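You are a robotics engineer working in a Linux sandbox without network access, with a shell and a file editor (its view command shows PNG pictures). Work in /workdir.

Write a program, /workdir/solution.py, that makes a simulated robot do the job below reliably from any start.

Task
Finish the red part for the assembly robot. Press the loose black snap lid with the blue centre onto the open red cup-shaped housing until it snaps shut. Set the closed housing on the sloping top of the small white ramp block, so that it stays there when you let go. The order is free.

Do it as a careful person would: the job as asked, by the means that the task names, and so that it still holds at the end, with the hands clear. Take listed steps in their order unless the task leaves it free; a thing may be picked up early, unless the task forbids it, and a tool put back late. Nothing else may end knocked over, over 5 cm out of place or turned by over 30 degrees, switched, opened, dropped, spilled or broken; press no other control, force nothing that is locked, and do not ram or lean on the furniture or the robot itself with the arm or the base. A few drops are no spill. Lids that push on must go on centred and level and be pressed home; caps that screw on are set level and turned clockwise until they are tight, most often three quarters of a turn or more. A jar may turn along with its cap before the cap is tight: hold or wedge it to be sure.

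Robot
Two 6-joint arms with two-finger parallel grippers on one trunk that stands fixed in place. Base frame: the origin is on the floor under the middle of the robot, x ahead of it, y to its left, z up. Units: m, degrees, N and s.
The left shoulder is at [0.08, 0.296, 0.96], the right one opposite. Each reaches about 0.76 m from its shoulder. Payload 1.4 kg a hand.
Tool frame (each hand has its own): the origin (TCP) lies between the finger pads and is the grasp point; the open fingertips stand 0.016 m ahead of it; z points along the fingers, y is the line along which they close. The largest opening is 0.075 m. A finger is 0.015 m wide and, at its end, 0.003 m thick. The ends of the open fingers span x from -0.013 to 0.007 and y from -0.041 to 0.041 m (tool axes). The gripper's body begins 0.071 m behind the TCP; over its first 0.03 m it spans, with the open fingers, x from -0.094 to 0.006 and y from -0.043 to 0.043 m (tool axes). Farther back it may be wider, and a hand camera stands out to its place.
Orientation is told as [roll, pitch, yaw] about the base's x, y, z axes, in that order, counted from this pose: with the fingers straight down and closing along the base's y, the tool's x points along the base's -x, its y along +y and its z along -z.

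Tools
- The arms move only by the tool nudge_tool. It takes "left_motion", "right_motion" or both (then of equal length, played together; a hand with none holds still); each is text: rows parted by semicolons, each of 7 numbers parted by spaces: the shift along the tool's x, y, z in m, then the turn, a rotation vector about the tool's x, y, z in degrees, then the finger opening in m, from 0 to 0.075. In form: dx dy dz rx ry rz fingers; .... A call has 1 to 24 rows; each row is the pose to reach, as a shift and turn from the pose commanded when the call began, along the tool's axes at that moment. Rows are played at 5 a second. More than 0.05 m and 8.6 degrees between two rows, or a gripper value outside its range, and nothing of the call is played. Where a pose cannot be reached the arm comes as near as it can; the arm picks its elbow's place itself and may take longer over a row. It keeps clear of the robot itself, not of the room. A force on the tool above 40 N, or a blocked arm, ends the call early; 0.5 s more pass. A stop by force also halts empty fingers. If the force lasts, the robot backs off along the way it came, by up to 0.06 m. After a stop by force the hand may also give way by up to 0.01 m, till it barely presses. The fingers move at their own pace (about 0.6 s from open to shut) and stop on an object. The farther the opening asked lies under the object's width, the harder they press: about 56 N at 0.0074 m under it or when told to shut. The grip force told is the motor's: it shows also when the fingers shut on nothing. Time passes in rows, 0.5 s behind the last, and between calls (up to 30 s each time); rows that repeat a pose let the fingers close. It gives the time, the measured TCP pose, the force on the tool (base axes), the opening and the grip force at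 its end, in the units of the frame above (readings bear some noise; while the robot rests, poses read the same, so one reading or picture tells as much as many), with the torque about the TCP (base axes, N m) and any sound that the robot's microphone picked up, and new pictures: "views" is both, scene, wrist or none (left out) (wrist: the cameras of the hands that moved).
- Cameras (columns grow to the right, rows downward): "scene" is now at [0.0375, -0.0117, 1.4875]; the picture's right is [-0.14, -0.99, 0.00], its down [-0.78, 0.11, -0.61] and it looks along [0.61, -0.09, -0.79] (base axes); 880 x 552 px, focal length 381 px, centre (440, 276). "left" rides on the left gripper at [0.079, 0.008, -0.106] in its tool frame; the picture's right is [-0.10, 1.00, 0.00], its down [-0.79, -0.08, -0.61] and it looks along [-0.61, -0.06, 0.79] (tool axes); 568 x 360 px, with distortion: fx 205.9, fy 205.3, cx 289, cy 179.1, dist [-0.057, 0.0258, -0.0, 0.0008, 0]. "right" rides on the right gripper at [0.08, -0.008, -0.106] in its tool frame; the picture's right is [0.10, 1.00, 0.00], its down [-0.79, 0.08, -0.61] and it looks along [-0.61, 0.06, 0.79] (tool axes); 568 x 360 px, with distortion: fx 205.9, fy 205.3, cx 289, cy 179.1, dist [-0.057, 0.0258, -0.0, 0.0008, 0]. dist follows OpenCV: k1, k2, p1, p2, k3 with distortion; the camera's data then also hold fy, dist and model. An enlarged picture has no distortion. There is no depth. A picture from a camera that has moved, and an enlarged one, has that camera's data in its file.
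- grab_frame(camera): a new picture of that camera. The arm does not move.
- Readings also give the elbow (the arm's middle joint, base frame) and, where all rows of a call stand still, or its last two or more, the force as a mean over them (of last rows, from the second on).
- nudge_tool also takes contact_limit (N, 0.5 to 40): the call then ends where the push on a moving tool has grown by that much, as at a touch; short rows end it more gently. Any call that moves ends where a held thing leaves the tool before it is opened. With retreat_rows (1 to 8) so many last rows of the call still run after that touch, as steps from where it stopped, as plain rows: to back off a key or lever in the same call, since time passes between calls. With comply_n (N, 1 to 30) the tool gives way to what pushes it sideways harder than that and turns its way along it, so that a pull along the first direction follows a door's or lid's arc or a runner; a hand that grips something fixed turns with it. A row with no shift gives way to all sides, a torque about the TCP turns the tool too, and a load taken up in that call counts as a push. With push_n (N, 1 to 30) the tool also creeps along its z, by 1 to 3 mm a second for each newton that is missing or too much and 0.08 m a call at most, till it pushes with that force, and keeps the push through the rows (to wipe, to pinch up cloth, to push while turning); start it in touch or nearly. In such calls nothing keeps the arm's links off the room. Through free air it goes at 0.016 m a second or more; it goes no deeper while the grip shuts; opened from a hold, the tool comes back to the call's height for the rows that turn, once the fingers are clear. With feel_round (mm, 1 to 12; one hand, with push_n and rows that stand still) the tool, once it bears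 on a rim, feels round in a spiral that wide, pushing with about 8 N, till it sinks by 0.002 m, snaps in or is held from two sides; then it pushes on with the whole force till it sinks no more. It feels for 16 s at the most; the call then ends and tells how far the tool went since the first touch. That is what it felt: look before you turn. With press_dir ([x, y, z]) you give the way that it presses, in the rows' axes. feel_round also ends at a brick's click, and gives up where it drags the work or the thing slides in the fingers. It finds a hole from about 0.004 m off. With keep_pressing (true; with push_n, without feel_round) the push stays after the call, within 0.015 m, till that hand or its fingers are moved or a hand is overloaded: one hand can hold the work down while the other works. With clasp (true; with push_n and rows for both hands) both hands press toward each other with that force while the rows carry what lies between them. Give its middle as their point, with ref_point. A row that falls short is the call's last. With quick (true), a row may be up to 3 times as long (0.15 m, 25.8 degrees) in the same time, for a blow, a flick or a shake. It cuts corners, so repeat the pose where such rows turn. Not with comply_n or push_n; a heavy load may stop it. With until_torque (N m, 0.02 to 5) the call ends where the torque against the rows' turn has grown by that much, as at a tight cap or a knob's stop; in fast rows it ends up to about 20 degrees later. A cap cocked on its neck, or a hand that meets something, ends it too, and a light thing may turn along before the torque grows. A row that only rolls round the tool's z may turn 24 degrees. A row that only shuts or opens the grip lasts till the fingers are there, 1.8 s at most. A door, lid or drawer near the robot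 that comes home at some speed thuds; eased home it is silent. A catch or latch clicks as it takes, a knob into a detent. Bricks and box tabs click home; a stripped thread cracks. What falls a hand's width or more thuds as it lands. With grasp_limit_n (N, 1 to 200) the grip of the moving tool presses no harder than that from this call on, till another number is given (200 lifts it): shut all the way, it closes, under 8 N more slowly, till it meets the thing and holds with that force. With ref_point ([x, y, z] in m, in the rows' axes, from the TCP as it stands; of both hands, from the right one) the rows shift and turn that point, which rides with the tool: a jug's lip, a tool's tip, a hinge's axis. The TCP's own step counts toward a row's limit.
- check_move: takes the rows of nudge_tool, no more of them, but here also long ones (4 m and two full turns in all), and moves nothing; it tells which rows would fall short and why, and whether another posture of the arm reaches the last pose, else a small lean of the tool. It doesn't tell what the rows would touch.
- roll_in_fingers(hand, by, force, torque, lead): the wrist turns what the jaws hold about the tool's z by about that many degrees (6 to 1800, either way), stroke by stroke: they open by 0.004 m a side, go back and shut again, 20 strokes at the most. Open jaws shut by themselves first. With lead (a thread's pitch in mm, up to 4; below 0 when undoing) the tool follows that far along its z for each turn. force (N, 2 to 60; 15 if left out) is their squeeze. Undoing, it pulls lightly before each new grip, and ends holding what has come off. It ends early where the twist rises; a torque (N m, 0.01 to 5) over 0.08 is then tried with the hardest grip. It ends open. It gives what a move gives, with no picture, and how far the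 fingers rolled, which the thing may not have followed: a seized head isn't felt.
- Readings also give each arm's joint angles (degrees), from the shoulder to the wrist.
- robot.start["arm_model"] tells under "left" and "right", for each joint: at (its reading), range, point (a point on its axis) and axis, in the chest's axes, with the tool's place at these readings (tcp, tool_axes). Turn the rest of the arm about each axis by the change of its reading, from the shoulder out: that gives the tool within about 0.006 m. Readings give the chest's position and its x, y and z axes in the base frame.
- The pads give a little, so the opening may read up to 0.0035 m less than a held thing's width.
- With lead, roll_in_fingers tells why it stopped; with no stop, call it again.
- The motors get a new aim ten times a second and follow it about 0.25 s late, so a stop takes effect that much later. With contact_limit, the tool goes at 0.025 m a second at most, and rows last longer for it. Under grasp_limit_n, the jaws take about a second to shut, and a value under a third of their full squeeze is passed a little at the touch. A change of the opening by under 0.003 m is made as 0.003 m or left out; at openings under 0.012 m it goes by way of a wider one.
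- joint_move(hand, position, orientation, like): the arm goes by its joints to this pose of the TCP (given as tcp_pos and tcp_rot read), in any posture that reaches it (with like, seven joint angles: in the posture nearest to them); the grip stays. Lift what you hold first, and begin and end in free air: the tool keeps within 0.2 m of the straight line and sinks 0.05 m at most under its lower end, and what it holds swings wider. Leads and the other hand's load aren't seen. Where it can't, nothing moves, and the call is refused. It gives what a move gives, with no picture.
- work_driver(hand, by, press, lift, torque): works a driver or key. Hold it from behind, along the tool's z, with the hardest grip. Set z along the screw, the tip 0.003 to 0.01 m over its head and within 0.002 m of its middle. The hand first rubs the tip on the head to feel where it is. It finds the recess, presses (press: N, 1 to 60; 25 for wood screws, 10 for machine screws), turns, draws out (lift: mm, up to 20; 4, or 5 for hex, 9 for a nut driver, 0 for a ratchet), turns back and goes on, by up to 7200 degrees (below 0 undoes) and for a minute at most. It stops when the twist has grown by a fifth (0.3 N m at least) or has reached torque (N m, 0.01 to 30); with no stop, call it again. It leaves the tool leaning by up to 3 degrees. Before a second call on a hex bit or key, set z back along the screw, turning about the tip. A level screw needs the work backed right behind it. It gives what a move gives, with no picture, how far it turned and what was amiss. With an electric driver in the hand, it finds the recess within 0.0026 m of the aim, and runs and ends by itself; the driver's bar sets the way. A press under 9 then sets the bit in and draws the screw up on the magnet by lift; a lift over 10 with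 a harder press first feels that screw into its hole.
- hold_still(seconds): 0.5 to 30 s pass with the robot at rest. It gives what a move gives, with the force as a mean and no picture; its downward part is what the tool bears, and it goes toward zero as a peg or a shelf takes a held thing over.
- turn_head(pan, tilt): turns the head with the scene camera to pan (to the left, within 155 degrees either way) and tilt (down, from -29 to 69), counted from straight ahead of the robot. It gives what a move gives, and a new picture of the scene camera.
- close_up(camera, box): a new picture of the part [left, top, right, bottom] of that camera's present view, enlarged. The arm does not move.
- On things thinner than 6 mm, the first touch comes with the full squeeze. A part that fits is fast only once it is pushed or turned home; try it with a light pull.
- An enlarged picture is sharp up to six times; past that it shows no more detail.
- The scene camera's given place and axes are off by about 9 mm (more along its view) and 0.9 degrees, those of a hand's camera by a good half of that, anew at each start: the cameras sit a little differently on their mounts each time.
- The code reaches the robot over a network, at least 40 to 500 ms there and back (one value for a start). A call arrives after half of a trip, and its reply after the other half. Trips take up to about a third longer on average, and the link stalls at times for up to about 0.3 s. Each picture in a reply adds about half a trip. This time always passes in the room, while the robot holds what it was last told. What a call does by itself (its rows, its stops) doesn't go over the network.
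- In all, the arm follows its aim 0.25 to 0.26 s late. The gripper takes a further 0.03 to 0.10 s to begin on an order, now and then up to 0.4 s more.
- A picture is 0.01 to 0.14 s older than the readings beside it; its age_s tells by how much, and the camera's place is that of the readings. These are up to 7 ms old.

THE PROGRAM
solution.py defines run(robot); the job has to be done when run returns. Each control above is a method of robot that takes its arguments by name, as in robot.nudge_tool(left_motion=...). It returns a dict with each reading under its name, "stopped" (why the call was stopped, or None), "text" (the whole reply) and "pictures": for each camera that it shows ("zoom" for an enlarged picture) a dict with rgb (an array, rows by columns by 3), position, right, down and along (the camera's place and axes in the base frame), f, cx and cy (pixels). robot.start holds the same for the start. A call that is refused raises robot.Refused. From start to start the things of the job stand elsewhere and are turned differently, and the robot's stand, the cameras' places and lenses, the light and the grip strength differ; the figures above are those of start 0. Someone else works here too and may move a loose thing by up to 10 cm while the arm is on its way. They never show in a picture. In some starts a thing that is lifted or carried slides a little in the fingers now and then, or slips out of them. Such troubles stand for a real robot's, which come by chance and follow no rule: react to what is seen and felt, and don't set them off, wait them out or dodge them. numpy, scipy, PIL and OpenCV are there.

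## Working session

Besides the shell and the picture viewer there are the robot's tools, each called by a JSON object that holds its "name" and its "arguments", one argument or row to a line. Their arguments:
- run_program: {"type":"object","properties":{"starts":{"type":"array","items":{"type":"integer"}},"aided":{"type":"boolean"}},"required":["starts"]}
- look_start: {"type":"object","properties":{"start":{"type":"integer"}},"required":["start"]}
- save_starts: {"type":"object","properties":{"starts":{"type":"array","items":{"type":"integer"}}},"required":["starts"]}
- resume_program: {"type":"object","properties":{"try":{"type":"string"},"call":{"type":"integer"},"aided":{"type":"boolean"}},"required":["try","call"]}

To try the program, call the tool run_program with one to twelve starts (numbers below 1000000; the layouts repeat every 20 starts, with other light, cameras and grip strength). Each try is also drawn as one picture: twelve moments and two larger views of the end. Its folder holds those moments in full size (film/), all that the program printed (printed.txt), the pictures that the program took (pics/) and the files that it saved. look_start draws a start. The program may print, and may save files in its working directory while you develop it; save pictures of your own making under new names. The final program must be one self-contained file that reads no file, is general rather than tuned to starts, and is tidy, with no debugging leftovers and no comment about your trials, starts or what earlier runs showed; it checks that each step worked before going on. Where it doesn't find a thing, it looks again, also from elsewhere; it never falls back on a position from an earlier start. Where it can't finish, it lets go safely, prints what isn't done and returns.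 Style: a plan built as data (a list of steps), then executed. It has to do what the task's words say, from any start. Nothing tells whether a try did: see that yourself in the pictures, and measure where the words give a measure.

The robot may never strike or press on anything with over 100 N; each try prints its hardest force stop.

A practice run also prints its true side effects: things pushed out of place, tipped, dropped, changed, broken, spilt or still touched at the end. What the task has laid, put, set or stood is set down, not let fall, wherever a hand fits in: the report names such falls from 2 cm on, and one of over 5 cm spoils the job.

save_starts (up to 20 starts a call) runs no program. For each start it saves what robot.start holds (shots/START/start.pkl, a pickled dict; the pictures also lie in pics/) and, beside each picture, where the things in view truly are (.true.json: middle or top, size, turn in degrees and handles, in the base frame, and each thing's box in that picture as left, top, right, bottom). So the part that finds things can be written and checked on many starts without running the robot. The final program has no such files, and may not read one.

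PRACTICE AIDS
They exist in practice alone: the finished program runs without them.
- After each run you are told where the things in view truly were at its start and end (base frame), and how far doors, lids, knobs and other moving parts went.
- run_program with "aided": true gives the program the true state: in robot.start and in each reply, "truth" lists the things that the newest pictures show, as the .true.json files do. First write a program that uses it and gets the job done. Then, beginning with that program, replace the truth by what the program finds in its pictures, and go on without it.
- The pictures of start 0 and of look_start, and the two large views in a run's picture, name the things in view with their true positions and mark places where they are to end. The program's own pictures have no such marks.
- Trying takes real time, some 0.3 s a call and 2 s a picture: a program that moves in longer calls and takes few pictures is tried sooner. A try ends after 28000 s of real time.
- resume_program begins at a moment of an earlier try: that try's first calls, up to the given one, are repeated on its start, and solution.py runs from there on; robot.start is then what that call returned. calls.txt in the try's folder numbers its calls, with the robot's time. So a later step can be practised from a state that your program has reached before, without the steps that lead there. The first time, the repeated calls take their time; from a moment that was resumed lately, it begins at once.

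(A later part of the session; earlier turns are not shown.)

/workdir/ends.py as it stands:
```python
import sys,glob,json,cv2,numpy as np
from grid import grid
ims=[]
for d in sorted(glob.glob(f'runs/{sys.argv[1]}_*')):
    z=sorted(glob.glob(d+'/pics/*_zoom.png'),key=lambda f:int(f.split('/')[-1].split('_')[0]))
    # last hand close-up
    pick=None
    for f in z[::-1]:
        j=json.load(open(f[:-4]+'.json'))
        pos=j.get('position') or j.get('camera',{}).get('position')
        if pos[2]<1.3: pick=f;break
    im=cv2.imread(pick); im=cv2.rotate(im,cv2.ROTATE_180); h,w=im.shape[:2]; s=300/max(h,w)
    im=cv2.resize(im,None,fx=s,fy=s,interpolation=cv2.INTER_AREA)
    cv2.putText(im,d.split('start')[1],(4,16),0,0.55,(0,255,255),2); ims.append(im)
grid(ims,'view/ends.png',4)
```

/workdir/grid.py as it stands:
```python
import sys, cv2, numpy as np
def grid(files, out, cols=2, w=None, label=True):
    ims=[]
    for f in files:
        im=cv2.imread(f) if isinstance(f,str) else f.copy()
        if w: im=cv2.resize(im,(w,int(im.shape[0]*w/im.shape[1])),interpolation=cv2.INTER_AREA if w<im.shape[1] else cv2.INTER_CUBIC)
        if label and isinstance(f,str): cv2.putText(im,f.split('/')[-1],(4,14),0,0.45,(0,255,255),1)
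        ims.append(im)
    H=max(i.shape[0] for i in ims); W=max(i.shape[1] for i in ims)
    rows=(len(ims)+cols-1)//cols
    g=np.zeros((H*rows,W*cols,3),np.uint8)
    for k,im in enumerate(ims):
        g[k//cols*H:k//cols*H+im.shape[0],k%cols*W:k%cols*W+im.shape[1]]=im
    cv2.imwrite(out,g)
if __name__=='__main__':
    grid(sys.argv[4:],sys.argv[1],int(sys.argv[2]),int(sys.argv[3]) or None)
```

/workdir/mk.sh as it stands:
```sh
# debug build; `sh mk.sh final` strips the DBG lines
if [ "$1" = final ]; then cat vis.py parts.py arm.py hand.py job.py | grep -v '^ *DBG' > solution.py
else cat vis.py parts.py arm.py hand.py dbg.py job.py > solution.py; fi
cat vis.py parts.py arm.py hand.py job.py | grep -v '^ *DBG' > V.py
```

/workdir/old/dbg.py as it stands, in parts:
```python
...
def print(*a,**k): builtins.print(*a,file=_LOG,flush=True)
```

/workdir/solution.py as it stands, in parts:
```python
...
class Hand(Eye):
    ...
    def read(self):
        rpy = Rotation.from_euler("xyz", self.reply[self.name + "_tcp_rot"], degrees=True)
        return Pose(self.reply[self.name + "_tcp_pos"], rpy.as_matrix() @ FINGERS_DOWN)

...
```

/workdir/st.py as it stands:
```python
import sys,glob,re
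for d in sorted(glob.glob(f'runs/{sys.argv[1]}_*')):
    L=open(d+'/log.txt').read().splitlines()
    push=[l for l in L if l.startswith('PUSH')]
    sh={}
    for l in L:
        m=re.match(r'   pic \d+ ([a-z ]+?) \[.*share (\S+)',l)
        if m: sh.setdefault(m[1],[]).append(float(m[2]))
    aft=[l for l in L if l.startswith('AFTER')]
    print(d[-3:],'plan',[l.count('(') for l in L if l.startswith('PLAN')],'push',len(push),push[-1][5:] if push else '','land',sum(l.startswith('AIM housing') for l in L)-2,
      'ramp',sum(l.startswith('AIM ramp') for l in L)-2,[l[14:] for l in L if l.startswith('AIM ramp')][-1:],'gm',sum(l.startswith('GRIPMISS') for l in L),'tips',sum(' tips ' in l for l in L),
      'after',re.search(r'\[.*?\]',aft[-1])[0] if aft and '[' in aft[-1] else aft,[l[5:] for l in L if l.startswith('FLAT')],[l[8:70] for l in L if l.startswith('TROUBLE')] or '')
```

{"name": "run_program", "arguments": {
  "starts": [356,357,358,359,360,361,362,363,364,365]
}}

```text
start 356: the program ran to its end; ended at 405 s after 378 calls; force stops 0; side effects: none; picture: runs/044_start356/film.png
truly, at the start (base frame, m): flanged housing middle [0.498, 0.092, 0.932], turned -173.0 degrees; steep ramp block middle [0.492, 0.36, 0.938], turned -34.0 degrees; snap lid middle [0.5, 0.025, 0.925], turned 0.0 degrees; card box middle [0.645, 0.388, 0.95], turned 21.0 degrees; bench scale tare button middle [0.594, -0.425, 0.939], slid to -0.0 (shut 0.0, open 0.002)
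truly, at the end (base frame, m): flanged housing middle [0.5, 0.352, 0.951], turned -129.0 degrees; steep ramp block middle [0.493, 0.359, 0.938], turned -33.0 degrees; snap lid middle [0.504, 0.349, 0.964], turned 41.0 degrees; bench scale tare button middle [0.594, -0.425, 0.939], slid to -0.0 (shut 0.0, open 0.002); card box middle [0.645, 0.388, 0.95], turned 21.0 degrees
truly, parts that move: bench scale tare button slides from 0 (shut) to 2 (open) mm: -0 at the start, -0 to -0 on the way, -0 at the end; feed belt key slides from 0 (shut) to 3 (open) mm: -0 at the start, -0 to -0 on the way, -0 at the end; place key slides from 0 (shut) to 3 (open) mm: -0 at the start, -0 to -0 on the way, -0 at the end
A step failed: the housing is not where it was.
A step failed: the closed housing has left the left hand.
Done: the lid is snapped shut and the closed housing stands on the ramp.

start 357: the program ran to its end; ended at 195 s after 161 calls; force stops 0; side effects: none; picture: runs/044_start357/film.png
truly, at the start (base frame, m): flanged housing middle [0.502, -0.059, 0.932], turned 82.0 degrees; steep ramp block middle [0.52, 0.049, 0.938], turned 23.0 degrees; card box middle [0.645, 0.238, 0.95], turned 21.0 degrees; bench scale tare button middle [0.594, -0.585, 0.939], slid to -0.0 (shut 0.0, open 0.002); fixture board middle [0.669, 0.474, 0.923], turned 0.0 degrees; snap lid middle [0.5, -0.135, 0.925], turned 0.0 degrees
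truly, at the end (base frame, m): flanged housing middle [0.533, 0.048, 0.951], turned 90.0 degrees; steep ramp block middle [0.523, 0.049, 0.938], turned 24.0 degrees; workpiece middle [0.499, 0.71, 0.933], turned 50.0 degrees; workpiece middle [0.473, 0.746, 0.933], turned 0.0 degrees; bench scale tare button middle [0.594, -0.585, 0.939], slid to -0.0 (shut 0.0, open 0.002); small plastic case middle [0.407, 0.568, 0.662], turned 0.0 degrees; fixture board middle [0.669, 0.474, 0.923], turned 0.0 degrees; blue kit tray middle [0.665, -0.33, 0.926], turned 0.0 degrees; bench scale middle [0.68, -0.53, 0.929], turned -90.0 degrees; workpiece middle [0.665, -0.305, 0.936], turned 120.0 degrees
truly, parts that move: bench scale tare button slides from 0 (shut) to 2 (open) mm: -0 at the start, -0 to -0 on the way, -0 at the end
A step failed: the closed housing has left the left hand.
Done: the lid is snapped shut and the closed housing stands on the ramp.

start 358: the program ran to its end; ended at 253 s after 190 calls; force stops 0; side effects: none; picture: runs/044_start358/film.png
truly, at the start (base frame, m): flanged housing middle [0.56, 0.097, 0.932], turned -35.0 degrees; steep ramp block middle [0.432, 0.126, 0.938], turned -175.0 degrees; card box middle [0.645, 0.338, 0.95], turned 21.0 degrees; bench scale tare button middle [0.594, -0.515, 0.939], slid to -0.0 (shut 0.0, open 0.002); snap lid middle [0.5, -0.065, 0.925], turned 0.0 degrees
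truly, at the end (base frame, m): flanged housing middle [0.419, 0.135, 0.951], turned -40.0 degrees; steep ramp block middle [0.43, 0.126, 0.938], turned -174.0 degrees; snap lid middle [0.414, 0.134, 0.964], turned 39.0 degrees; card box middle [0.645, 0.338, 0.95], turned 21.0 degrees; workpiece middle [0.499, 0.81, 0.933], turned 50.0 degrees; bench scale middle [0.68, -0.46, 0.929], turned -90.0 degrees; fixture board middle [0.669, 0.574, 0.923], turned 0.0 degrees
truly, parts that move: bench scale tare button slides from 0 (shut) to 2 (open) mm: -0 at the start, -0 to -0 on the way, -0 at the end; feed belt key slides from 0 (shut) to 3 (open) mm: -0 at the start, -0 to -0 on the way, -0 at the end
A step failed: the closed housing has left the left hand.
Done: the lid is snapped shut and the closed housing stands on the ramp.

start 359: the program ran to its end; ended at 170 s after 138 calls; force stops 0; side effects: none; picture: runs/044_start359/film.png
truly, at the start (base frame, m): flanged housing middle [0.456, -0.086, 0.932], turned -138.0 degrees; steep ramp block middle [0.495, 0.101, 0.938], turned -64.0 degrees; card box middle [0.645, 0.338, 0.95], turned 21.0 degrees; snap lid middle [0.5, -0.187, 0.925], turned 0.0 degrees; bench scale tare button middle [0.594, -0.637, 0.939], slid to -0.0 (shut 0.0, open 0.002)
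truly, at the end (base frame, m): flanged housing middle [0.497, 0.091, 0.951], turned -115.0 degrees; steep ramp block middle [0.496, 0.1, 0.938], turned -64.0 degrees; bench scale tare button middle [0.594, -0.637, 0.939], slid to -0.0 (shut 0.0, open 0.002); card box middle [0.645, 0.338, 0.95], turned 21.0 degrees; workpiece middle [0.499, 0.81, 0.933], turned 50.0 degrees; blue kit tray middle [0.665, -0.382, 0.926], turned 0.0 degrees; fixture board middle [0.669, 0.574, 0.923], turned 0.0 degrees; workpiece middle [0.665, -0.357, 0.936], turned 120.0 degrees; small plastic case middle [0.407, 0.668, 0.662], turned 0.0 degrees
truly, parts that move: bench scale tare button slides from 0 (shut) to 2 (open) mm: -0 at the start, -0 to -0 on the way, -0 at the end; feed belt key slides from 0 (shut) to 3 (open) mm: -0 at the start, -0 to -0 on the way, -0 at the end; place key slides from 0 (shut) to 3 (open) mm: -0 at the start, -0 to -0 on the way, -0 at the end
A step failed: the closed housing has left the left hand.
Done: the lid is snapped shut and the closed housing stands on the ramp.

start 360: the program ran to its end; ended at 266 s after 187 calls; force stops 0; side effects: none; picture: runs/044_start360/film.png
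truly, at the start (base frame, m): flanged housing middle [0.514, -0.045, 0.932], turned 53.0 degrees; steep ramp block middle [0.576, 0.085, 0.938], turned 52.0 degrees; snap lid middle [0.55, -0.111, 0.925], turned 0.0 degrees; card box middle [0.695, 0.288, 0.95], turned 21.0 degrees; workpiece middle [0.715, -0.281, 0.936], turned 120.0 degrees; blue kit tray middle [0.715, -0.306, 0.926], turned 0.0 degrees
truly, at the end (base frame, m): flanged housing middle [0.586, 0.089, 0.951], turned 82.0 degrees; steep ramp block middle [0.576, 0.085, 0.938], turned 51.0 degrees; bench scale tare button middle [0.644, -0.561, 0.939], slid to -0.0 (shut 0.0, open 0.002); workpiece middle [0.549, 0.76, 0.933], turned 50.0 degrees; workpiece middle [0.523, 0.796, 0.933], turned 0.0 degrees
truly, parts that move: bench scale tare button slides from 0 (shut) to 2 (open) mm: -0 at the start, -0 to -0 on the way, -0 at the end
A step failed: the closed housing has left the left hand.
Done: the lid is snapped shut and the closed housing stands on the ramp.

start 361: the program ran to its end; ended at 236 s after 221 calls; force stops 0; side effects: none; picture: runs/044_start361/film.png
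truly, at the start (base frame, m): flanged housing middle [0.479, 0.077, 0.932], turned 113.0 degrees; steep ramp block middle [0.48, 0.168, 0.938], turned -149.0 degrees; card box middle [0.645, 0.288, 0.95], turned 21.0 degrees; fixture board middle [0.669, 0.524, 0.923], turned 0.0 degrees; snap lid middle [0.5, -0.087, 0.925], turned 0.0 degrees
truly, at the end (base frame, m): flanged housing middle [0.437, 0.206, 0.951], turned 136.0 degrees; steep ramp block middle [0.447, 0.209, 0.938], turned -143.0 degrees; snap lid middle [0.433, 0.203, 0.964], turned 58.0 degrees; bench scale tare button middle [0.594, -0.537, 0.939], slid to -0.0 (shut 0.0, open 0.002); workpiece middle [0.499, 0.76, 0.933], turned 50.0 degrees; small plastic case middle [0.407, 0.618, 0.662], turned 0.0 degrees; fixture board middle [0.669, 0.524, 0.923], turned 0.0 degrees; card box middle [0.645, 0.288, 0.95], turned 21.0 degrees; bench scale middle [0.68, -0.482, 0.929], turned -90.0 degrees
truly, parts that move: bench scale tare button slides from 0 (shut) to 2 (open) mm: -0 at the start, -0 to -0 on the way, -0 at the end
A step failed: a part has been moved.
A step failed: the closed housing has left the left hand.
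Done: the lid is snapped shut and the closed housing stands on the ramp.

start 362: the program ran to its end; ended at 260 s after 210 calls; force stops 0; side effects: none; picture: runs/044_start362/film.png
truly, at the start (base frame, m): flanged housing middle [0.555, 0.004, 0.932], turned -167.0 degrees; steep ramp block middle [0.478, 0.235, 0.938], turned -104.0 degrees; card box middle [0.645, 0.338, 0.95], turned 21.0 degrees; bench scale tare button middle [0.594, -0.514, 0.939], slid to -0.0 (shut 0.0, open 0.002); snap lid middle [0.5, -0.064, 0.925], turned 0.0 degrees
truly, at the end (base frame, m): flanged housing middle [0.47, 0.226, 0.951], turned -114.0 degrees; steep ramp block middle [0.479, 0.234, 0.938], turned -104.0 degrees; snap lid middle [0.468, 0.221, 0.964], turned 82.0 degrees; bench scale tare button middle [0.594, -0.514, 0.939], slid to -0.0 (shut 0.0, open 0.002); card box middle [0.645, 0.338, 0.95], turned 21.0 degrees; workpiece middle [0.499, 0.81, 0.933], turned 50.0 degrees; fixture board middle [0.669, 0.574, 0.923], turned 0.0 degrees; bench scale middle [0.68, -0.459, 0.929], turned -90.0 degrees
truly, parts that move: bench scale tare button slides from 0 (shut) to 2 (open) mm: -0 at the start, -0 to -0 on the way, -0 at the end; feed belt key slides from 0 (shut) to 3 (open) mm: -0 at the start, -0 to -0 on the way, -0 at the end
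A step failed: the closed housing has left the left hand.
Done: the lid is snapped shut and the closed housing stands on the ramp.

start 363: the program ran to its end; ended at 288 s after 192 calls; force stops 0; side effects: none; picture: runs/044_start363/film.png
truly, at the start (base frame, m): flanged housing middle [0.463, -0.079, 0.932], turned 124.0 degrees; steep ramp block middle [0.491, 0.164, 0.938], turned 13.0 degrees; card box middle [0.645, 0.338, 0.95], turned 21.0 degrees; bench scale tare button middle [0.594, -0.603, 0.939], slid to -0.0 (shut 0.0, open 0.002); snap lid middle [0.5, -0.153, 0.925], turned 0.0 degrees
truly, at the end (base frame, m): flanged housing middle [0.502, 0.162, 0.951], turned 166.0 degrees; steep ramp block middle [0.491, 0.165, 0.938], turned 13.0 degrees; bench scale tare button middle [0.594, -0.603, 0.939], slid to -0.0 (shut 0.0, open 0.002); snap lid middle [0.507, 0.163, 0.964], turned 70.0 degrees; card box middle [0.645, 0.338, 0.95], turned 21.0 degrees; workpiece middle [0.499, 0.81, 0.933], turned 50.0 degrees; blue kit tray middle [0.665, -0.348, 0.926], turned 0.0 degrees; fixture board middle [0.669, 0.574, 0.923], turned 0.0 degrees; bench scale middle [0.68, -0.548, 0.929], turned -90.0 degrees
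truly, parts that move: bench scale tare button slides from 0 (shut) to 2 (open) mm: -0 at the start, -0 to -0 on the way, -0 at the end; feed belt key slides from 0 (shut) to 3 (open) mm: -0 at the start, -0 to -0 on the way, -0 at the end; place key slides from 0 (shut) to 3 (open) mm: -0 at the start, -0 to -0 on the way, -0 at the end
A step failed: the housing is not where it was.
A step failed: the closed housing has left the left hand.
Done: the lid is snapped shut and the closed housing stands on the ramp.

start 364: the program ran to its end; ended at 217 s after 155 calls; force stops 0; side effects: none; picture: runs/044_start364/film.png
truly, at the start (base frame, m): flanged housing middle [0.476, -0.007, 0.932], turned -179.0 degrees; steep ramp block middle [0.489, 0.139, 0.938], turned -36.0 degrees; card box middle [0.645, 0.338, 0.95], turned 21.0 degrees; bench scale tare button middle [0.594, -0.624, 0.939], slid to -0.0 (shut 0.0, open 0.002); snap lid middle [0.5, -0.174, 0.925], turned 0.0 degrees
truly, at the end (base frame, m): flanged housing middle [0.496, 0.13, 0.951], turned -165.0 degrees; steep ramp block middle [0.49, 0.138, 0.938], turned -35.0 degrees; bench scale tare button middle [0.594, -0.624, 0.939], slid to -0.0 (shut 0.0, open 0.002); snap lid middle [0.5, 0.127, 0.964], turned 35.0 degrees; card box middle [0.645, 0.338, 0.95], turned 21.0 degrees; blue kit tray middle [0.665, -0.369, 0.926], turned 0.0 degrees; workpiece middle [0.665, -0.344, 0.936], turned 120.0 degrees; workpiece middle [0.499, 0.81, 0.933], turned 50.0 degrees; bench scale middle [0.68, -0.569, 0.929], turned -90.0 degrees
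truly, parts that move: bench scale tare button slides from 0 (shut) to 2 (open) mm: -0 at the start, -0 to -0 on the way, -0 at the end; feed belt key slides from 0 (shut) to 3 (open) mm: -0 at the start, -0 to -0 on the way, -0 at the end; place key slides from 0 (shut) to 3 (open) mm: -0 at the start, -0 to -0 on the way, -0 at the end
A step failed: the closed housing has left the left hand.
Done: the lid is snapped shut and the closed housing stands on the ramp.

start 365: the program ran to its end; ended at 307 s after 195 calls; force stops 0; side effects: none; picture: runs/044_start365/film.png
truly, at the start (base frame, m): flanged housing middle [0.423, 0.08, 0.932], turned 84.0 degrees; steep ramp block middle [0.49, 0.076, 0.938], turned -93.0 degrees; card box middle [0.645, 0.438, 0.95], turned 21.0 degrees; snap lid middle [0.5, -0.068, 0.925], turned 0.0 degrees
truly, at the end (base frame, m): flanged housing middle [0.485, 0.067, 0.951], turned 76.0 degrees; steep ramp block middle [0.49, 0.076, 0.938], turned -93.0 degrees; bench scale tare button middle [0.594, -0.518, 0.939], slid to -0.0 (shut 0.0, open 0.002); card box middle [0.645, 0.438, 0.95], turned 21.0 degrees; gauge probe middle [0.655, -0.625, 1.092], slid to -0.0 (shut 0.0, open 0.05); bench scale middle [0.68, -0.463, 0.929], turned -90.0 degrees
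truly, parts that move: bench scale tare button slides from 0 (shut) to 2 (open) mm: -0 at the start, -0 to -0 on the way, -0 at the end; gauge probe slides from 0 (shut) to 50 (open) mm: -0 at the start, -0 to -0 on the way, -0 at the end; feed belt key slides from 0 (shut) to 3 (open) mm: -0 at the start, -0 to -0 on the way, -0 at the end; place key slides from 0 (shut) to 3 (open) mm: -0 at the start, -0 to -0 on the way, -0 at the end
A step failed: the closed housing has left the left hand.
Done: the lid is snapped shut and the closed housing stands on the ramp.
```

```bash
cd /workdir && python3 st.py 044; grep -h -E "INJECT" runs/044_*/log.txt | tr '\n' ';'; echo; python3 ends.py 044
```

```text
356 plan [2, 3, 1] push 13 20.0 True land 10 ramp 3 ['0.0'] gm 11 tips 2 after [-0.38  0.05 -0.05] ['[ 0.8  2.  -1.3] 0.1 -1.2 0.84'] ['the housing is not where it was', 'the closed housing has left the left hand']
357 plan [2, 1] push 3 18.0 True land 2 ramp 6 ['0.0'] gm 4 tips 4 after [ 0.45  0.03 -0.31] ['[ 0.  -0.7  0. ] 0.6 0.2 0.8'] ['the closed housing has left the left hand']
358 plan [3, 1] push 1 16.0 True land 2 ramp 3 ['0.0'] gm 20 tips 4 after [ 0.46  0.02 -0.31] ['[-0.5 -5.8 -1. ] 0.3 -0.8 0.74'] ['the closed housing has left the left hand']
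359 plan [2, 1] push 1 14.0 True land 4 ramp 3 ['0.0'] gm 6 tips 4 after [-0.02 -0.04  0.15] ['[-0.5  0.6  0.6] 0.3 0.7 0.78'] ['the closed housing has left the left hand']
360 plan [3, 1] push 1 20.0 True land 1 ramp 4 ['0.0'] gm 13 tips 5 after [ 0.41 -0.01 -0.22] ['[ 0.2 -1.  -0.3] 0.7 0.0 0.81'] ['the closed housing has left the left hand']
361 plan [3, 2, 1] push 4 22.0 True land 5 ramp 3 ['0.0'] gm 15 tips 4 after [ 0.27  0.01 -0.11] ['[-0.1  1.1 -0.7] 0.2 -0.6 0.79'] ['a part has been moved', 'the closed housing has left the left hand']
362 plan [3, 1] push 4 18.0 True land 2 ramp 3 ['0.0'] gm 12 tips 4 after [ 0.59 -0.02 -0.33] ['[ 0.1 -2.7 -0.5] 0.2 -0.4 0.8'] ['the closed housing has left the left hand']
363 plan [2, 2, 1] push 1 16.0 True land 2 ramp 3 ['7.9'] gm 18 tips 4 after [ 0.23 -0.03 -0.04] ['[ 0.3 -0.4  0.2] 2.2 1.1 0.62'] ['the housing is not where it was', 'the closed housing has left the left hand']
364 plan [2, 1] push 2 20.0 True land 2 ramp 3 ['0.0'] gm 12 tips 4 after [ 0.14 -0.06  0.03] ['[ 0.9  0.6 -1. ] 0.2 -0.9 0.79'] ['the closed housing has left the left hand']
365 plan [2, 1] push 8 14.0 True land 2 ramp 3 ['3.8'] gm 8 tips 4 after [-0.09 -0.03  0.05] ['[ 0.1 -0.6  0.2] 1.0 0.6 0.77'] ['the closed housing has left the left hand']
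INJECT drop [-10.  -9.   9.];INJECT drop [  3. -10.   1.];INJECT drop [6. 9. 7.];INJECT drop [-6.  6.  0.];INJECT drop [ 7.  4. -3.];INJECT drop [-5.  8.  5.];INJECT drop [6. 8. 8.];INJECT drop [7. 8. 8.];INJECT drop [-10.  -1.  10.];INJECT drop [12. -4.  2.];
```

View /workdir/view/ends.png

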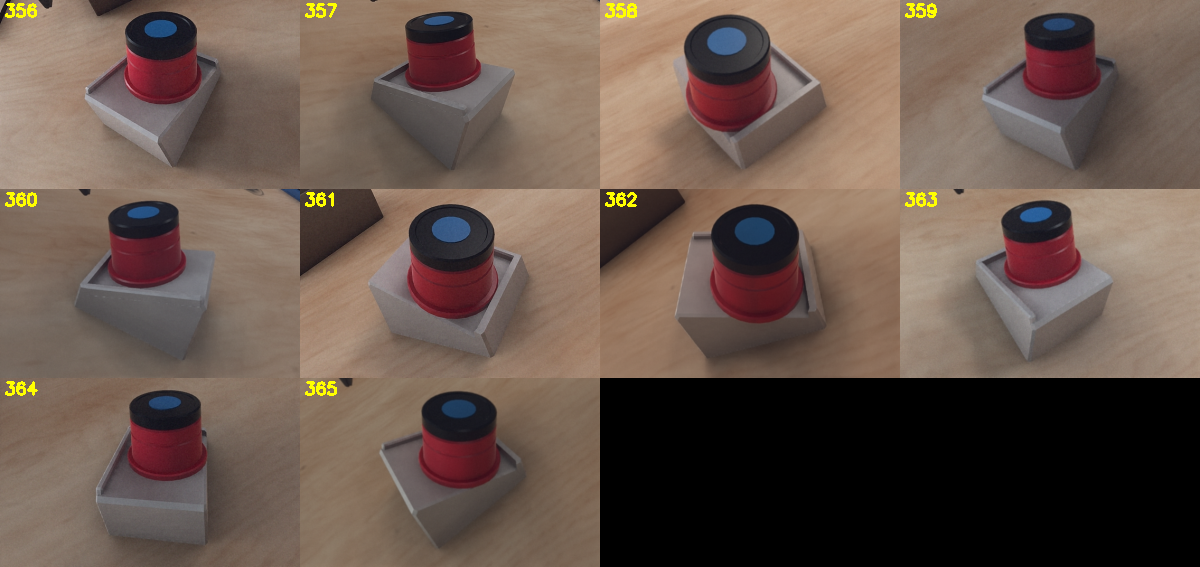

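```bash
cd /workdir && sh mk.sh final && python3 -m py_compile solution.py && wc -l solution.py && awk 'length>120{print FILENAME": "FNR": "length}' solution.py; grep -n -i -E "dbg|debug|open\(|pickle|truth|start [0-9]|trial|TODO" solution.py; python3 -m pyflakes solution.py 2>&1 | head; python3 - <<'E'
import ast,re,collections
src=open('/workdir/solution.py').read()
t=ast.parse(src)
names=collections.Counter(re.findall(r'[A-Za-z_]\w*',src))
defs=set()
for n in ast.walk(t):
    if isinstance(n,(ast.FunctionDef,ast.ClassDef)): defs.add(n.name)
    if isinstance(n,ast.Name) and isinstance(n.ctx,ast.Store): defs.add(n.id)
    if isinstance(n,ast.Attribute) and isinstance(n.ctx,ast.Store): defs.add(n.attr)
print('used once:',[d for d in defs if names[d]<2])
for f in ast.walk(t):
    if isinstance(f,ast.FunctionDef):
        st={n.id for n in ast.walk(f) if isinstance(n,ast.Name) and isinstance(n.ctx,ast.Store)}
        ld={n.id for n in ast.walk(f) if isinstance(n,ast.Name) and isinstance(n.ctx,ast.Load)}
        ar={a.arg for a in f.args.args}
        if (st|ar)-ld-{'_','self'}: print(f.name,(st|ar)-ld-{'_','self'})
E
grep -n "#" solution.py | grep -v -- "-----" | cut -c1-170; cp solution.py keep/final_ctx9_a.py
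```

```text
1332 solution.py
python3.13: No module named pyflakes
used once: ['run', '__matmul__']
press_home {'part'}
review {'hand', 'part'}
240:LEAST_SHOWN = 0.6       # edges that are hidden beyond this part of them count as not found
377:LEAN_COST = 0.02        # of a fit's share, for leaning from the guess by as much as is expected
378:RAMP_LEAN = 1.0         # the ramp's faint edges show its lean badly, so it is held to what is known already
379:PATCH = {HOUSING: ("red", 0.013, 300, 3500), CLOSED: ("red", 0.008, 200, 3500),      # colour, height, mm²
381:WORK_AREA = np.array([(0.25, -0.55), (0.73, 0.55)])     # corners of the part of the bench that the arms reach
452:STIFFNESS = np.radians([80, 80, 80, 40, 10, 10])          # N m for a degree of lag
453:FRICTION = np.array([0.15, 0.8, 0.55, 0.4, 0.22, 0.33])   # degrees by which a moving joint lags
457:ELBOW_PACE = 0.1                                          # most that the elbow's leverage may change in a row
545:TIP = np.array([0.0062, 0.0, 0.0155])      # midway between the corners of the fingertips, in the tool's frame
551:LONGEST_LAG = 0.105                        # an aim farther from the tool than this counts as a blocked arm
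802:# Of the fingertips above the part's foot. The closed housing is taken by its lid alone, since fingers that
803:# press on both can pry the lid off.
805:TILTS = (28, 31, 25, 34, 22, 37, 40, 43, 46, 49, 53, 57)        # of the fingers against the part's axis
806:SWINGS = (0, 10, -10, 20, -20, 30, -30, 45, -45)                # of the hand about the part's axis
807:LEANS = {HOUSING: (0,), SPOT: (0,), RAMP: (0, 4, 8, 12, 16, 20)}    # of the load against its seat
811:PRESS_REACH = 0.006                                             # more reach to spare for pressing
812:DETOUR_COST, STRETCH_COST = 2.5, 100.0                          # of one more transfer, and of one at full stretch
884:MORE_GAP, MOST_GAP = 0.004, 0.012       # allowed over the ramp after each failed landing, and in all
```

{"name": "run_program", "arguments": {
  "starts": [366,367,368,369,370,371,372,373,374,375,376,377]
}}

```text
start 366: the program ran to its end; ended at 224 s after 206 calls; force stops 0; side effects: none; picture: runs/045_start366/film.png
truly, at the start (base frame, m): flanged housing middle [0.487, 0.049, 0.932], turned 87.0 degrees; steep ramp block middle [0.47, 0.128, 0.938], turned -97.0 degrees; snap lid middle [0.55, -0.082, 0.925], turned 0.0 degrees; card box middle [0.695, 0.288, 0.95], turned 21.0 degrees; workpiece middle [0.715, -0.252, 0.936], turned 120.0 degrees; blue kit tray middle [0.715, -0.277, 0.926], turned 0.0 degrees; bench scale tare button middle [0.644, -0.532, 0.939], slid to -0.0 (shut 0.0, open 0.002)
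truly, at the end (base frame, m): flanged housing middle [0.464, 0.119, 0.951], turned 106.0 degrees; steep ramp block middle [0.47, 0.128, 0.938], turned -97.0 degrees; bench scale tare button middle [0.644, -0.532, 0.939], slid to -0.0 (shut 0.0, open 0.002); snap lid middle [0.464, 0.113, 0.964], turned 30.0 degrees; workpiece middle [0.549, 0.76, 0.933], turned 50.0 degrees
truly, parts that move: bench scale tare button slides from 0 (shut) to 2 (open) mm: -0 at the start, -0 to -0 on the way, -0 at the end
Done: the lid is snapped shut and the closed housing stands on the ramp.

start 367: the program ran to its end; ended at 144 s after 121 calls; force stops 0; side effects: none; picture: runs/045_start367/film.png
truly, at the start (base frame, m): flanged housing middle [0.483, -0.061, 0.932], turned 68.0 degrees; steep ramp block middle [0.518, 0.089, 0.938], turned 138.0 degrees; card box middle [0.645, 0.238, 0.95], turned 21.0 degrees; bench scale tare button middle [0.594, -0.61, 0.939], slid to -0.0 (shut 0.0, open 0.002); snap lid middle [0.5, -0.16, 0.925], turned 0.0 degrees; fixture board middle [0.669, 0.474, 0.923], turned 0.0 degrees
truly, at the end (base frame, m): flanged housing middle [0.515, 0.101, 0.951], turned 80.0 degrees; steep ramp block middle [0.518, 0.09, 0.938], turned 138.0 degrees; workpiece middle [0.499, 0.71, 0.933], turned 50.0 degrees; workpiece middle [0.473, 0.746, 0.933], turned 0.0 degrees; bench scale tare button middle [0.594, -0.61, 0.939], slid to -0.0 (shut 0.0, open 0.002); small plastic case middle [0.407, 0.568, 0.662], turned 0.0 degrees; fixture board middle [0.669, 0.474, 0.923], turned 0.0 degrees; blue kit tray middle [0.665, -0.355, 0.926], turned 0.0 degrees; workpiece middle [0.665, -0.33, 0.936], turned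 120.0 degrees
truly, parts that move: bench scale tare button slides from 0 (shut) to 2 (open) mm: -0 at the start, -0 to -0 on the way, -0 at the end
Done: the lid is snapped shut and the closed housing stands on the ramp.

start 368: the program ran to its end; ended at 798 s after 717 calls; force stops 0; side effects: none; picture: runs/045_start368/film.png
truly, at the start (base frame, m): flanged housing middle [0.531, -0.01, 0.932], turned -26.0 degrees; steep ramp block middle [0.452, 0.053, 0.938], turned -6.0 degrees; card box middle [0.645, 0.338, 0.95], turned 21.0 degrees; snap lid middle [0.5, -0.183, 0.925], turned 0.0 degrees; bench scale tare button middle [0.594, -0.633, 0.939], slid to -0.0 (shut 0.0, open 0.002); blue kit tray middle [0.665, -0.378, 0.926], turned 0.0 degrees
truly, at the end (base frame, m): flanged housing middle [0.461, 0.047, 0.951], turned 10.0 degrees; steep ramp block middle [0.452, 0.053, 0.938], turned -6.0 degrees; bench scale tare button middle [0.594, -0.633, 0.939], slid to -0.0 (shut 0.0, open 0.002); card box middle [0.645, 0.338, 0.95], turned 21.0 degrees; workpiece middle [0.499, 0.81, 0.933], turned 50.0 degrees; blue kit tray middle [0.665, -0.378, 0.926], turned 0.0 degrees; workpiece middle [0.665, -0.353, 0.936], turned 120.0 degrees; fixture board middle [0.669, 0.574, 0.923], turned 0.0 degrees
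truly, parts that move: bench scale tare button slides from 0 (shut) to 2 (open) mm: -0 at the start, -0 to -0 on the way, -0 at the end; feed belt key slides from 0 (shut) to 3 (open) mm: -0 at the start, -0 to -0 on the way, -0 at the end; place key slides from 0 (shut) to 3 (open) mm: -0 at the start, -0 to -0 on the way, -0 at the end; index key slides from 0 (shut) to 3 (open) mm: -0 at the start, -0 to -0 on the way, -0 at the end
A step failed: the lid does not come down on the middle of the housing.
Done: the lid is snapped shut and the closed housing stands on the ramp.

start 369: the program ran to its end; ended at 156 s after 126 calls; force stops 0; side effects: none; picture: runs/045_start369/film.png
truly, at the start (base frame, m): flanged housing middle [0.497, -0.052, 0.932], turned 106.0 degrees; steep ramp block middle [0.485, 0.156, 0.938], turned 56.0 degrees; card box middle [0.645, 0.338, 0.95], turned 21.0 degrees; snap lid middle [0.5, -0.125, 0.925], turned 0.0 degrees
truly, at the end (base frame, m): flanged housing middle [0.495, 0.162, 0.951], turned 127.0 degrees; steep ramp block middle [0.485, 0.156, 0.938], turned 56.0 degrees; bench scale tare button middle [0.594, -0.575, 0.939], slid to -0.0 (shut 0.0, open 0.002); snap lid middle [0.498, 0.166, 0.964], turned 28.0 degrees; card box middle [0.645, 0.338, 0.95], turned 21.0 degrees; workpiece middle [0.499, 0.81, 0.933], turned 50.0 degrees; bench scale middle [0.68, -0.52, 0.929], turned -90.0 degrees
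truly, parts that move: bench scale tare button slides from 0 (shut) to 2 (open) mm: -0 at the start, -0 to -0 on the way, -0 at the end; feed belt key slides from 0 (shut) to 3 (open) mm: -0 at the start, -0 to -0 on the way, -0 at the end; place key slides from 0 (shut) to 3 (open) mm: -0 at the start, -0 to -0 on the way, -0 at the end
Done: the lid is snapped shut and the closed housing stands on the ramp.

start 370: the program ran to its end; ended at 262 s after 163 calls; force stops 0; side effects: none; picture: runs/045_start370/film.png
truly, at the start (base frame, m): flanged housing middle [0.49, -0.06, 0.932], turned -90.0 degrees; steep ramp block middle [0.497, 0.088, 0.938], turned -134.0 degrees; card box middle [0.645, 0.338, 0.95], turned 21.0 degrees; snap lid middle [0.5, -0.171, 0.925], turned 0.0 degrees; bench scale tare button middle [0.594, -0.621, 0.939], slid to -0.0 (shut 0.0, open 0.002)
truly, at the end (base frame, m): flanged housing middle [0.484, 0.087, 0.951], turned -72.0 degrees; steep ramp block middle [0.497, 0.088, 0.938], turned -134.0 degrees; bench scale tare button middle [0.594, -0.621, 0.939], slid to -0.0 (shut 0.0, open 0.002); card box middle [0.645, 0.338, 0.95], turned 21.0 degrees; blue kit tray middle [0.665, -0.366, 0.926], turned 0.0 degrees; workpiece middle [0.665, -0.341, 0.936], turned 120.0 degrees; snap lid middle [0.48, 0.083, 0.964], turned 25.0 degrees; workpiece middle [0.499, 0.81, 0.933], turned 50.0 degrees; fixture board middle [0.669, 0.574, 0.923], turned 0.0 degrees
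truly, parts that move: bench scale tare button slides from 0 (shut) to 2 (open) mm: -0 at the start, -0 to -0 on the way, -0 at the end; feed belt key slides from 0 (shut) to 3 (open) mm: -0 at the start, -0 to -0 on the way, -0 at the end; place key slides from 0 (shut) to 3 (open) mm: -0 at the start, -0 to -0 on the way, -0 at the end
Done: the lid is snapped shut and the closed housing stands on the ramp.

start 371: the program ran to its end; ended at 709 s after 637 calls; force stops 0; side effects: none; picture: runs/045_start371/film.png
truly, at the start (base frame, m): flanged housing middle [0.476, 0.08, 0.932], turned 39.0 degrees; steep ramp block middle [0.515, 0.195, 0.938], turned 92.0 degrees; card box middle [0.645, 0.238, 0.95], turned 21.0 degrees; bench scale tare button middle [0.594, -0.579, 0.939], slid to -0.0 (shut 0.0, open 0.002); fixture board middle [0.669, 0.474, 0.923], turned 0.0 degrees; snap lid middle [0.5, -0.129, 0.925], turned 0.0 degrees
truly, at the end (base frame, m): flanged housing middle [0.373, 0.138, 0.932], turned -139.0 degrees; steep ramp block middle [0.515, 0.195, 0.938], turned 92.0 degrees; workpiece middle [0.499, 0.71, 0.933], turned 50.0 degrees; workpiece middle [0.473, 0.746, 0.933], turned 0.0 degrees; bench scale tare button middle [0.594, -0.579, 0.939], slid to -0.0 (shut 0.0, open 0.002); small plastic case middle [0.407, 0.568, 0.662], turned 0.0 degrees; fixture board middle [0.669, 0.474, 0.923], turned 0.0 degrees; bench scale middle [0.68, -0.524, 0.929], turned -90.0 degrees; blue kit tray middle [0.665, -0.324, 0.926], turned 0.0 degrees; workpiece middle [0.665, -0.299, 0.936], turned 120.0 degrees
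truly, parts that move: bench scale tare button slides from 0 (shut) to 2 (open) mm: -0 at the start, -0 to -0 on the way, -0 at the end
A step failed: the fingers missed the housing.
A step failed: the left hand was stopped: stopped in row 2 (left hand): the arm was blocked (hand on something outside); the commanded pose is now the measured one.
A step failed: the fingers do not settle round the lid.
A step failed: the left hand was stopped: stopped in row 1 (left hand): the arm was blocked (hand on something outside); the commanded pose is now the measured one.
A step failed: the left hand was stopped: stopped in row 2 (left hand): the arm was blocked (hand on something outside); the commanded pose is now the measured one.
A step failed: the fingers do not settle round the lid.
A step failed: the left hand was stopped: stopped in row 2 (left hand): the arm was blocked (hand on something outside); the commanded pose is now the measured one.
A step failed: the fingers do not settle round the lid.
A step failed: the left hand was stopped: stopped in row 1 (left hand): the arm was blocked (hand on something outside); the commanded pose is now the measured one.
A step failed: the left hand was stopped: stopped in row 1 (left hand): the arm was blocked (hand on something outside); the commanded pose is now the measured one.
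A step failed: the left hand was stopped: stopped in row 1 (left hand): the arm was blocked (hand on something outside); the commanded pose is now the measured one.
A step failed: the left hand was stopped: stopped in row 1 (left hand): the arm was blocked (hand on something outside); the commanded pose is now the measured one.
A step failed: the left hand was stopped: stopped in row 1 (left hand): the arm was blocked (hand on something outside); the commanded pose is now the measured one.
A step failed: the left hand was stopped: stopped in row 2 (left hand): the arm was blocked (hand on something outside); the commanded pose is now the measured one.
Not done: the lid is not snapped shut, and the housing is not on the ramp.

start 372: the program ran to its end; ended at 321 s after 265 calls; force stops 0; side effects: none; picture: runs/045_start372/film.png
truly, at the start (base frame, m): flanged housing middle [0.539, 0.066, 0.932], turned -66.0 degrees; steep ramp block middle [0.429, 0.203, 0.938], turned -93.0 degrees; card box middle [0.645, 0.288, 0.95], turned 21.0 degrees; fixture board middle [0.669, 0.524, 0.923], turned 0.0 degrees
truly, at the end (base frame, m): flanged housing middle [0.424, 0.193, 0.951], turned -49.0 degrees; steep ramp block middle [0.429, 0.203, 0.938], turned -93.0 degrees; snap lid middle [0.424, 0.188, 0.964], turned 47.0 degrees; bench scale tare button middle [0.594, -0.553, 0.939], slid to -0.0 (shut 0.0, open 0.002); workpiece middle [0.499, 0.76, 0.933], turned 50.0 degrees; small plastic case middle [0.407, 0.618, 0.662], turned 0.0 degrees; fixture board middle [0.669, 0.524, 0.923], turned 0.0 degrees; card box middle [0.645, 0.288, 0.95], turned 21.0 degrees; bench scale middle [0.68, -0.498, 0.929], turned -90.0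 degrees
truly, parts that move: bench scale tare button slides from 0 (shut) to 2 (open) mm: -0 at the start, -0 to -0 on the way, -0 at the end
Done: the lid is snapped shut and the closed housing stands on the ramp.

start 373: the program ran to its end; ended at 133 s after 100 calls; force stops 0; side effects: none; picture: runs/045_start373/film.png
truly, at the start (base frame, m): flanged housing middle [0.48, 0.004, 0.932], turned -56.0 degrees; steep ramp block middle [0.513, 0.176, 0.938], turned 158.0 degrees; card box middle [0.645, 0.338, 0.95], turned 21.0 degrees; snap lid middle [0.5, -0.173, 0.925], turned 0.0 degrees; bench scale tare button middle [0.594, -0.623, 0.939], slid to -0.0 (shut 0.0, open 0.002)
truly, at the end (base frame, m): flanged housing middle [0.505, 0.184, 0.951], turned -35.0 degrees; steep ramp block middle [0.513, 0.176, 0.938], turned 158.0 degrees; snap lid middle [0.5, 0.186, 0.964], turned 43.0 degrees; bench scale tare button middle [0.594, -0.623, 0.939], slid to -0.0 (shut 0.0, open 0.002); card box middle [0.645, 0.338, 0.95], turned 21.0 degrees; blue kit tray middle [0.665, -0.368, 0.926], turned 0.0 degrees; workpiece middle [0.665, -0.343, 0.936], turned 120.0 degrees; workpiece middle [0.499, 0.81, 0.933], turned 50.0 degrees; fixture board middle [0.669, 0.574, 0.923], turned 0.0 degrees
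truly, parts that move: bench scale tare button slides from 0 (shut) to 2 (open) mm: -0 at the start, -0 to -0 on the way, -0 at the end; feed belt key slides from 0 (shut) to 3 (open) mm: -0 at the start, -0 to -0 on the way, -0 at the end; place key slides from 0 (shut) to 3 (open) mm: -0 at the start, -0 to -0 on the way, -0 at the end
Done: the lid is snapped shut and the closed housing stands on the ramp.

start 374: the program ran to its end; ended at 118 s after 103 calls; force stops 0; side effects: none; picture: runs/045_start374/film.png
truly, at the start (base frame, m): flanged housing middle [0.534, 0.161, 0.932], turned -86.0 degrees; steep ramp block middle [0.438, 0.165, 0.938], turned 2.0 degrees; card box middle [0.645, 0.388, 0.95], turned 21.0 degrees; snap lid middle [0.5, 0.013, 0.925], turned 0.0 degrees; bench scale tare button middle [0.594, -0.437, 0.939], slid to -0.0 (shut 0.0, open 0.002)
truly, at the end (base frame, m): flanged housing middle [0.447, 0.161, 0.951], turned -87.0 degrees; steep ramp block middle [0.438, 0.165, 0.938], turned 2.0 degrees; snap lid middle [0.453, 0.161, 0.964], turned 18.0 degrees; bench scale tare button middle [0.594, -0.437, 0.939], slid to -0.0 (shut 0.0, open 0.002); card box middle [0.645, 0.388, 0.95], turned 21.0 degrees
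truly, parts that move: bench scale tare button slides from 0 (shut) to 2 (open) mm: -0 at the start, -0 to -0 on the way, -0 at the end
Done: the lid is snapped shut and the closed housing stands on the ramp.

start 375: the program ran to its end; ended at 181 s after 140 calls; force stops 0; side effects: none; picture: runs/045_start375/film.png
truly, at the start (base frame, m): flanged housing middle [0.508, 0.031, 0.932], turned -104.0 degrees; steep ramp block middle [0.559, 0.201, 0.938], turned -14.0 degrees; bench scale tare button middle [0.594, -0.531, 0.939], slid to -0.0 (shut 0.0, open 0.002); card box middle [0.645, 0.438, 0.95], turned 21.0 degrees; snap lid middle [0.5, -0.081, 0.925], turned 0.0 degrees
truly, at the end (base frame, m): flanged housing middle [0.568, 0.194, 0.951], turned -86.0 degrees; steep ramp block middle [0.56, 0.201, 0.938], turned -14.0 degrees; bench scale tare button middle [0.594, -0.531, 0.939], slid to -0.0 (shut 0.0, open 0.002); card box middle [0.645, 0.438, 0.95], turned 21.0 degrees; snap lid middle [0.573, 0.193, 0.964], turned 51.0 degrees; gauge probe middle [0.655, -0.625, 1.092], slid to -0.0 (shut 0.0, open 0.05)
truly, parts that move: bench scale tare button slides from 0 (shut) to 2 (open) mm: -0 at the start, -0 to -0 on the way, -0 at the end; feed belt key slides from 0 (shut) to 3 (open) mm: -0 at the start, -0 to -0 on the way, -0 at the end; gauge probe slides from 0 (shut) to 50 (open) mm: -0 at the start, -0 to -0 on the way, -0 at the end; place key slides from 0 (shut) to 3 (open) mm: -0 at the start, -0 to -0 on the way, -0 at the end
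Done: the lid is snapped shut and the closed housing stands on the ramp.

start 376: the program ran to its end; ended at 223 s after 201 calls; force stops 0; side effects: none; picture: runs/045_start376/film.png
truly, at the start (base frame, m): flanged housing middle [0.498, 0.092, 0.932], turned -173.0 degrees; steep ramp block middle [0.492, 0.36, 0.938], turned -34.0 degrees; snap lid middle [0.5, 0.025, 0.925], turned 0.0 degrees; card box middle [0.645, 0.388, 0.95], turned 21.0 degrees; bench scale tare button middle [0.594, -0.425, 0.939], slid to -0.0 (shut 0.0, open 0.002)
truly, at the end (base frame, m): flanged housing middle [0.499, 0.353, 0.951], turned -144.0 degrees; steep ramp block middle [0.492, 0.36, 0.938], turned -34.0 degrees; snap lid middle [0.503, 0.35, 0.964], turned 52.0 degrees; bench scale tare button middle [0.594, -0.425, 0.939], slid to -0.0 (shut 0.0, open 0.002); card box middle [0.645, 0.388, 0.95], turned 21.0 degrees
truly, parts that move: bench scale tare button slides from 0 (shut) to 2 (open) mm: -0 at the start, -0 to -0 on the way, -0 at the end
A step failed: the housing is not where it was.
Done: the lid is snapped shut and the closed housing stands on the ramp.

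start 377: the program ran to its end; ended at 134 s after 103 calls; force stops 0; side effects: none; picture: runs/045_start377/film.png
truly, at the start (base frame, m): flanged housing middle [0.502, -0.059, 0.932], turned 82.0 degrees; steep ramp block middle [0.52, 0.049, 0.938], turned 23.0 degrees; card box middle [0.645, 0.238, 0.95], turned 21.0 degrees; bench scale tare button middle [0.594, -0.585, 0.939], slid to -0.0 (shut 0.0, open 0.002); fixture board middle [0.669, 0.474, 0.923], turned 0.0 degrees; snap lid middle [0.5, -0.135, 0.925], turned 0.0 degrees
truly, at the end (base frame, m): flanged housing middle [0.531, 0.048, 0.951], turned 92.0 degrees; steep ramp block middle [0.52, 0.049, 0.938], turned 23.0 degrees; workpiece middle [0.499, 0.71, 0.933], turned 50.0 degrees; bench scale tare button middle [0.594, -0.585, 0.939], slid to -0.0 (shut 0.0, open 0.002); workpiece middle [0.473, 0.746, 0.933], turned 0.0 degrees; small plastic case middle [0.407, 0.568, 0.662], turned 0.0 degrees; fixture board middle [0.669, 0.474, 0.923], turned 0.0 degrees; blue kit tray middle [0.665, -0.33, 0.926], turned 0.0 degrees; bench scale middle [0.68, -0.53, 0.929], turned -90.0 degrees; workpiece middle [0.665, -0.305, 0.936], turned 120.0 degrees
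truly, parts that move: bench scale tare button slides from 0 (shut) to 2 (open) mm: -0 at the start, -0 to -0 on the way, -0 at the end
Done: the lid is snapped shut and the closed housing stands on the ramp.
```

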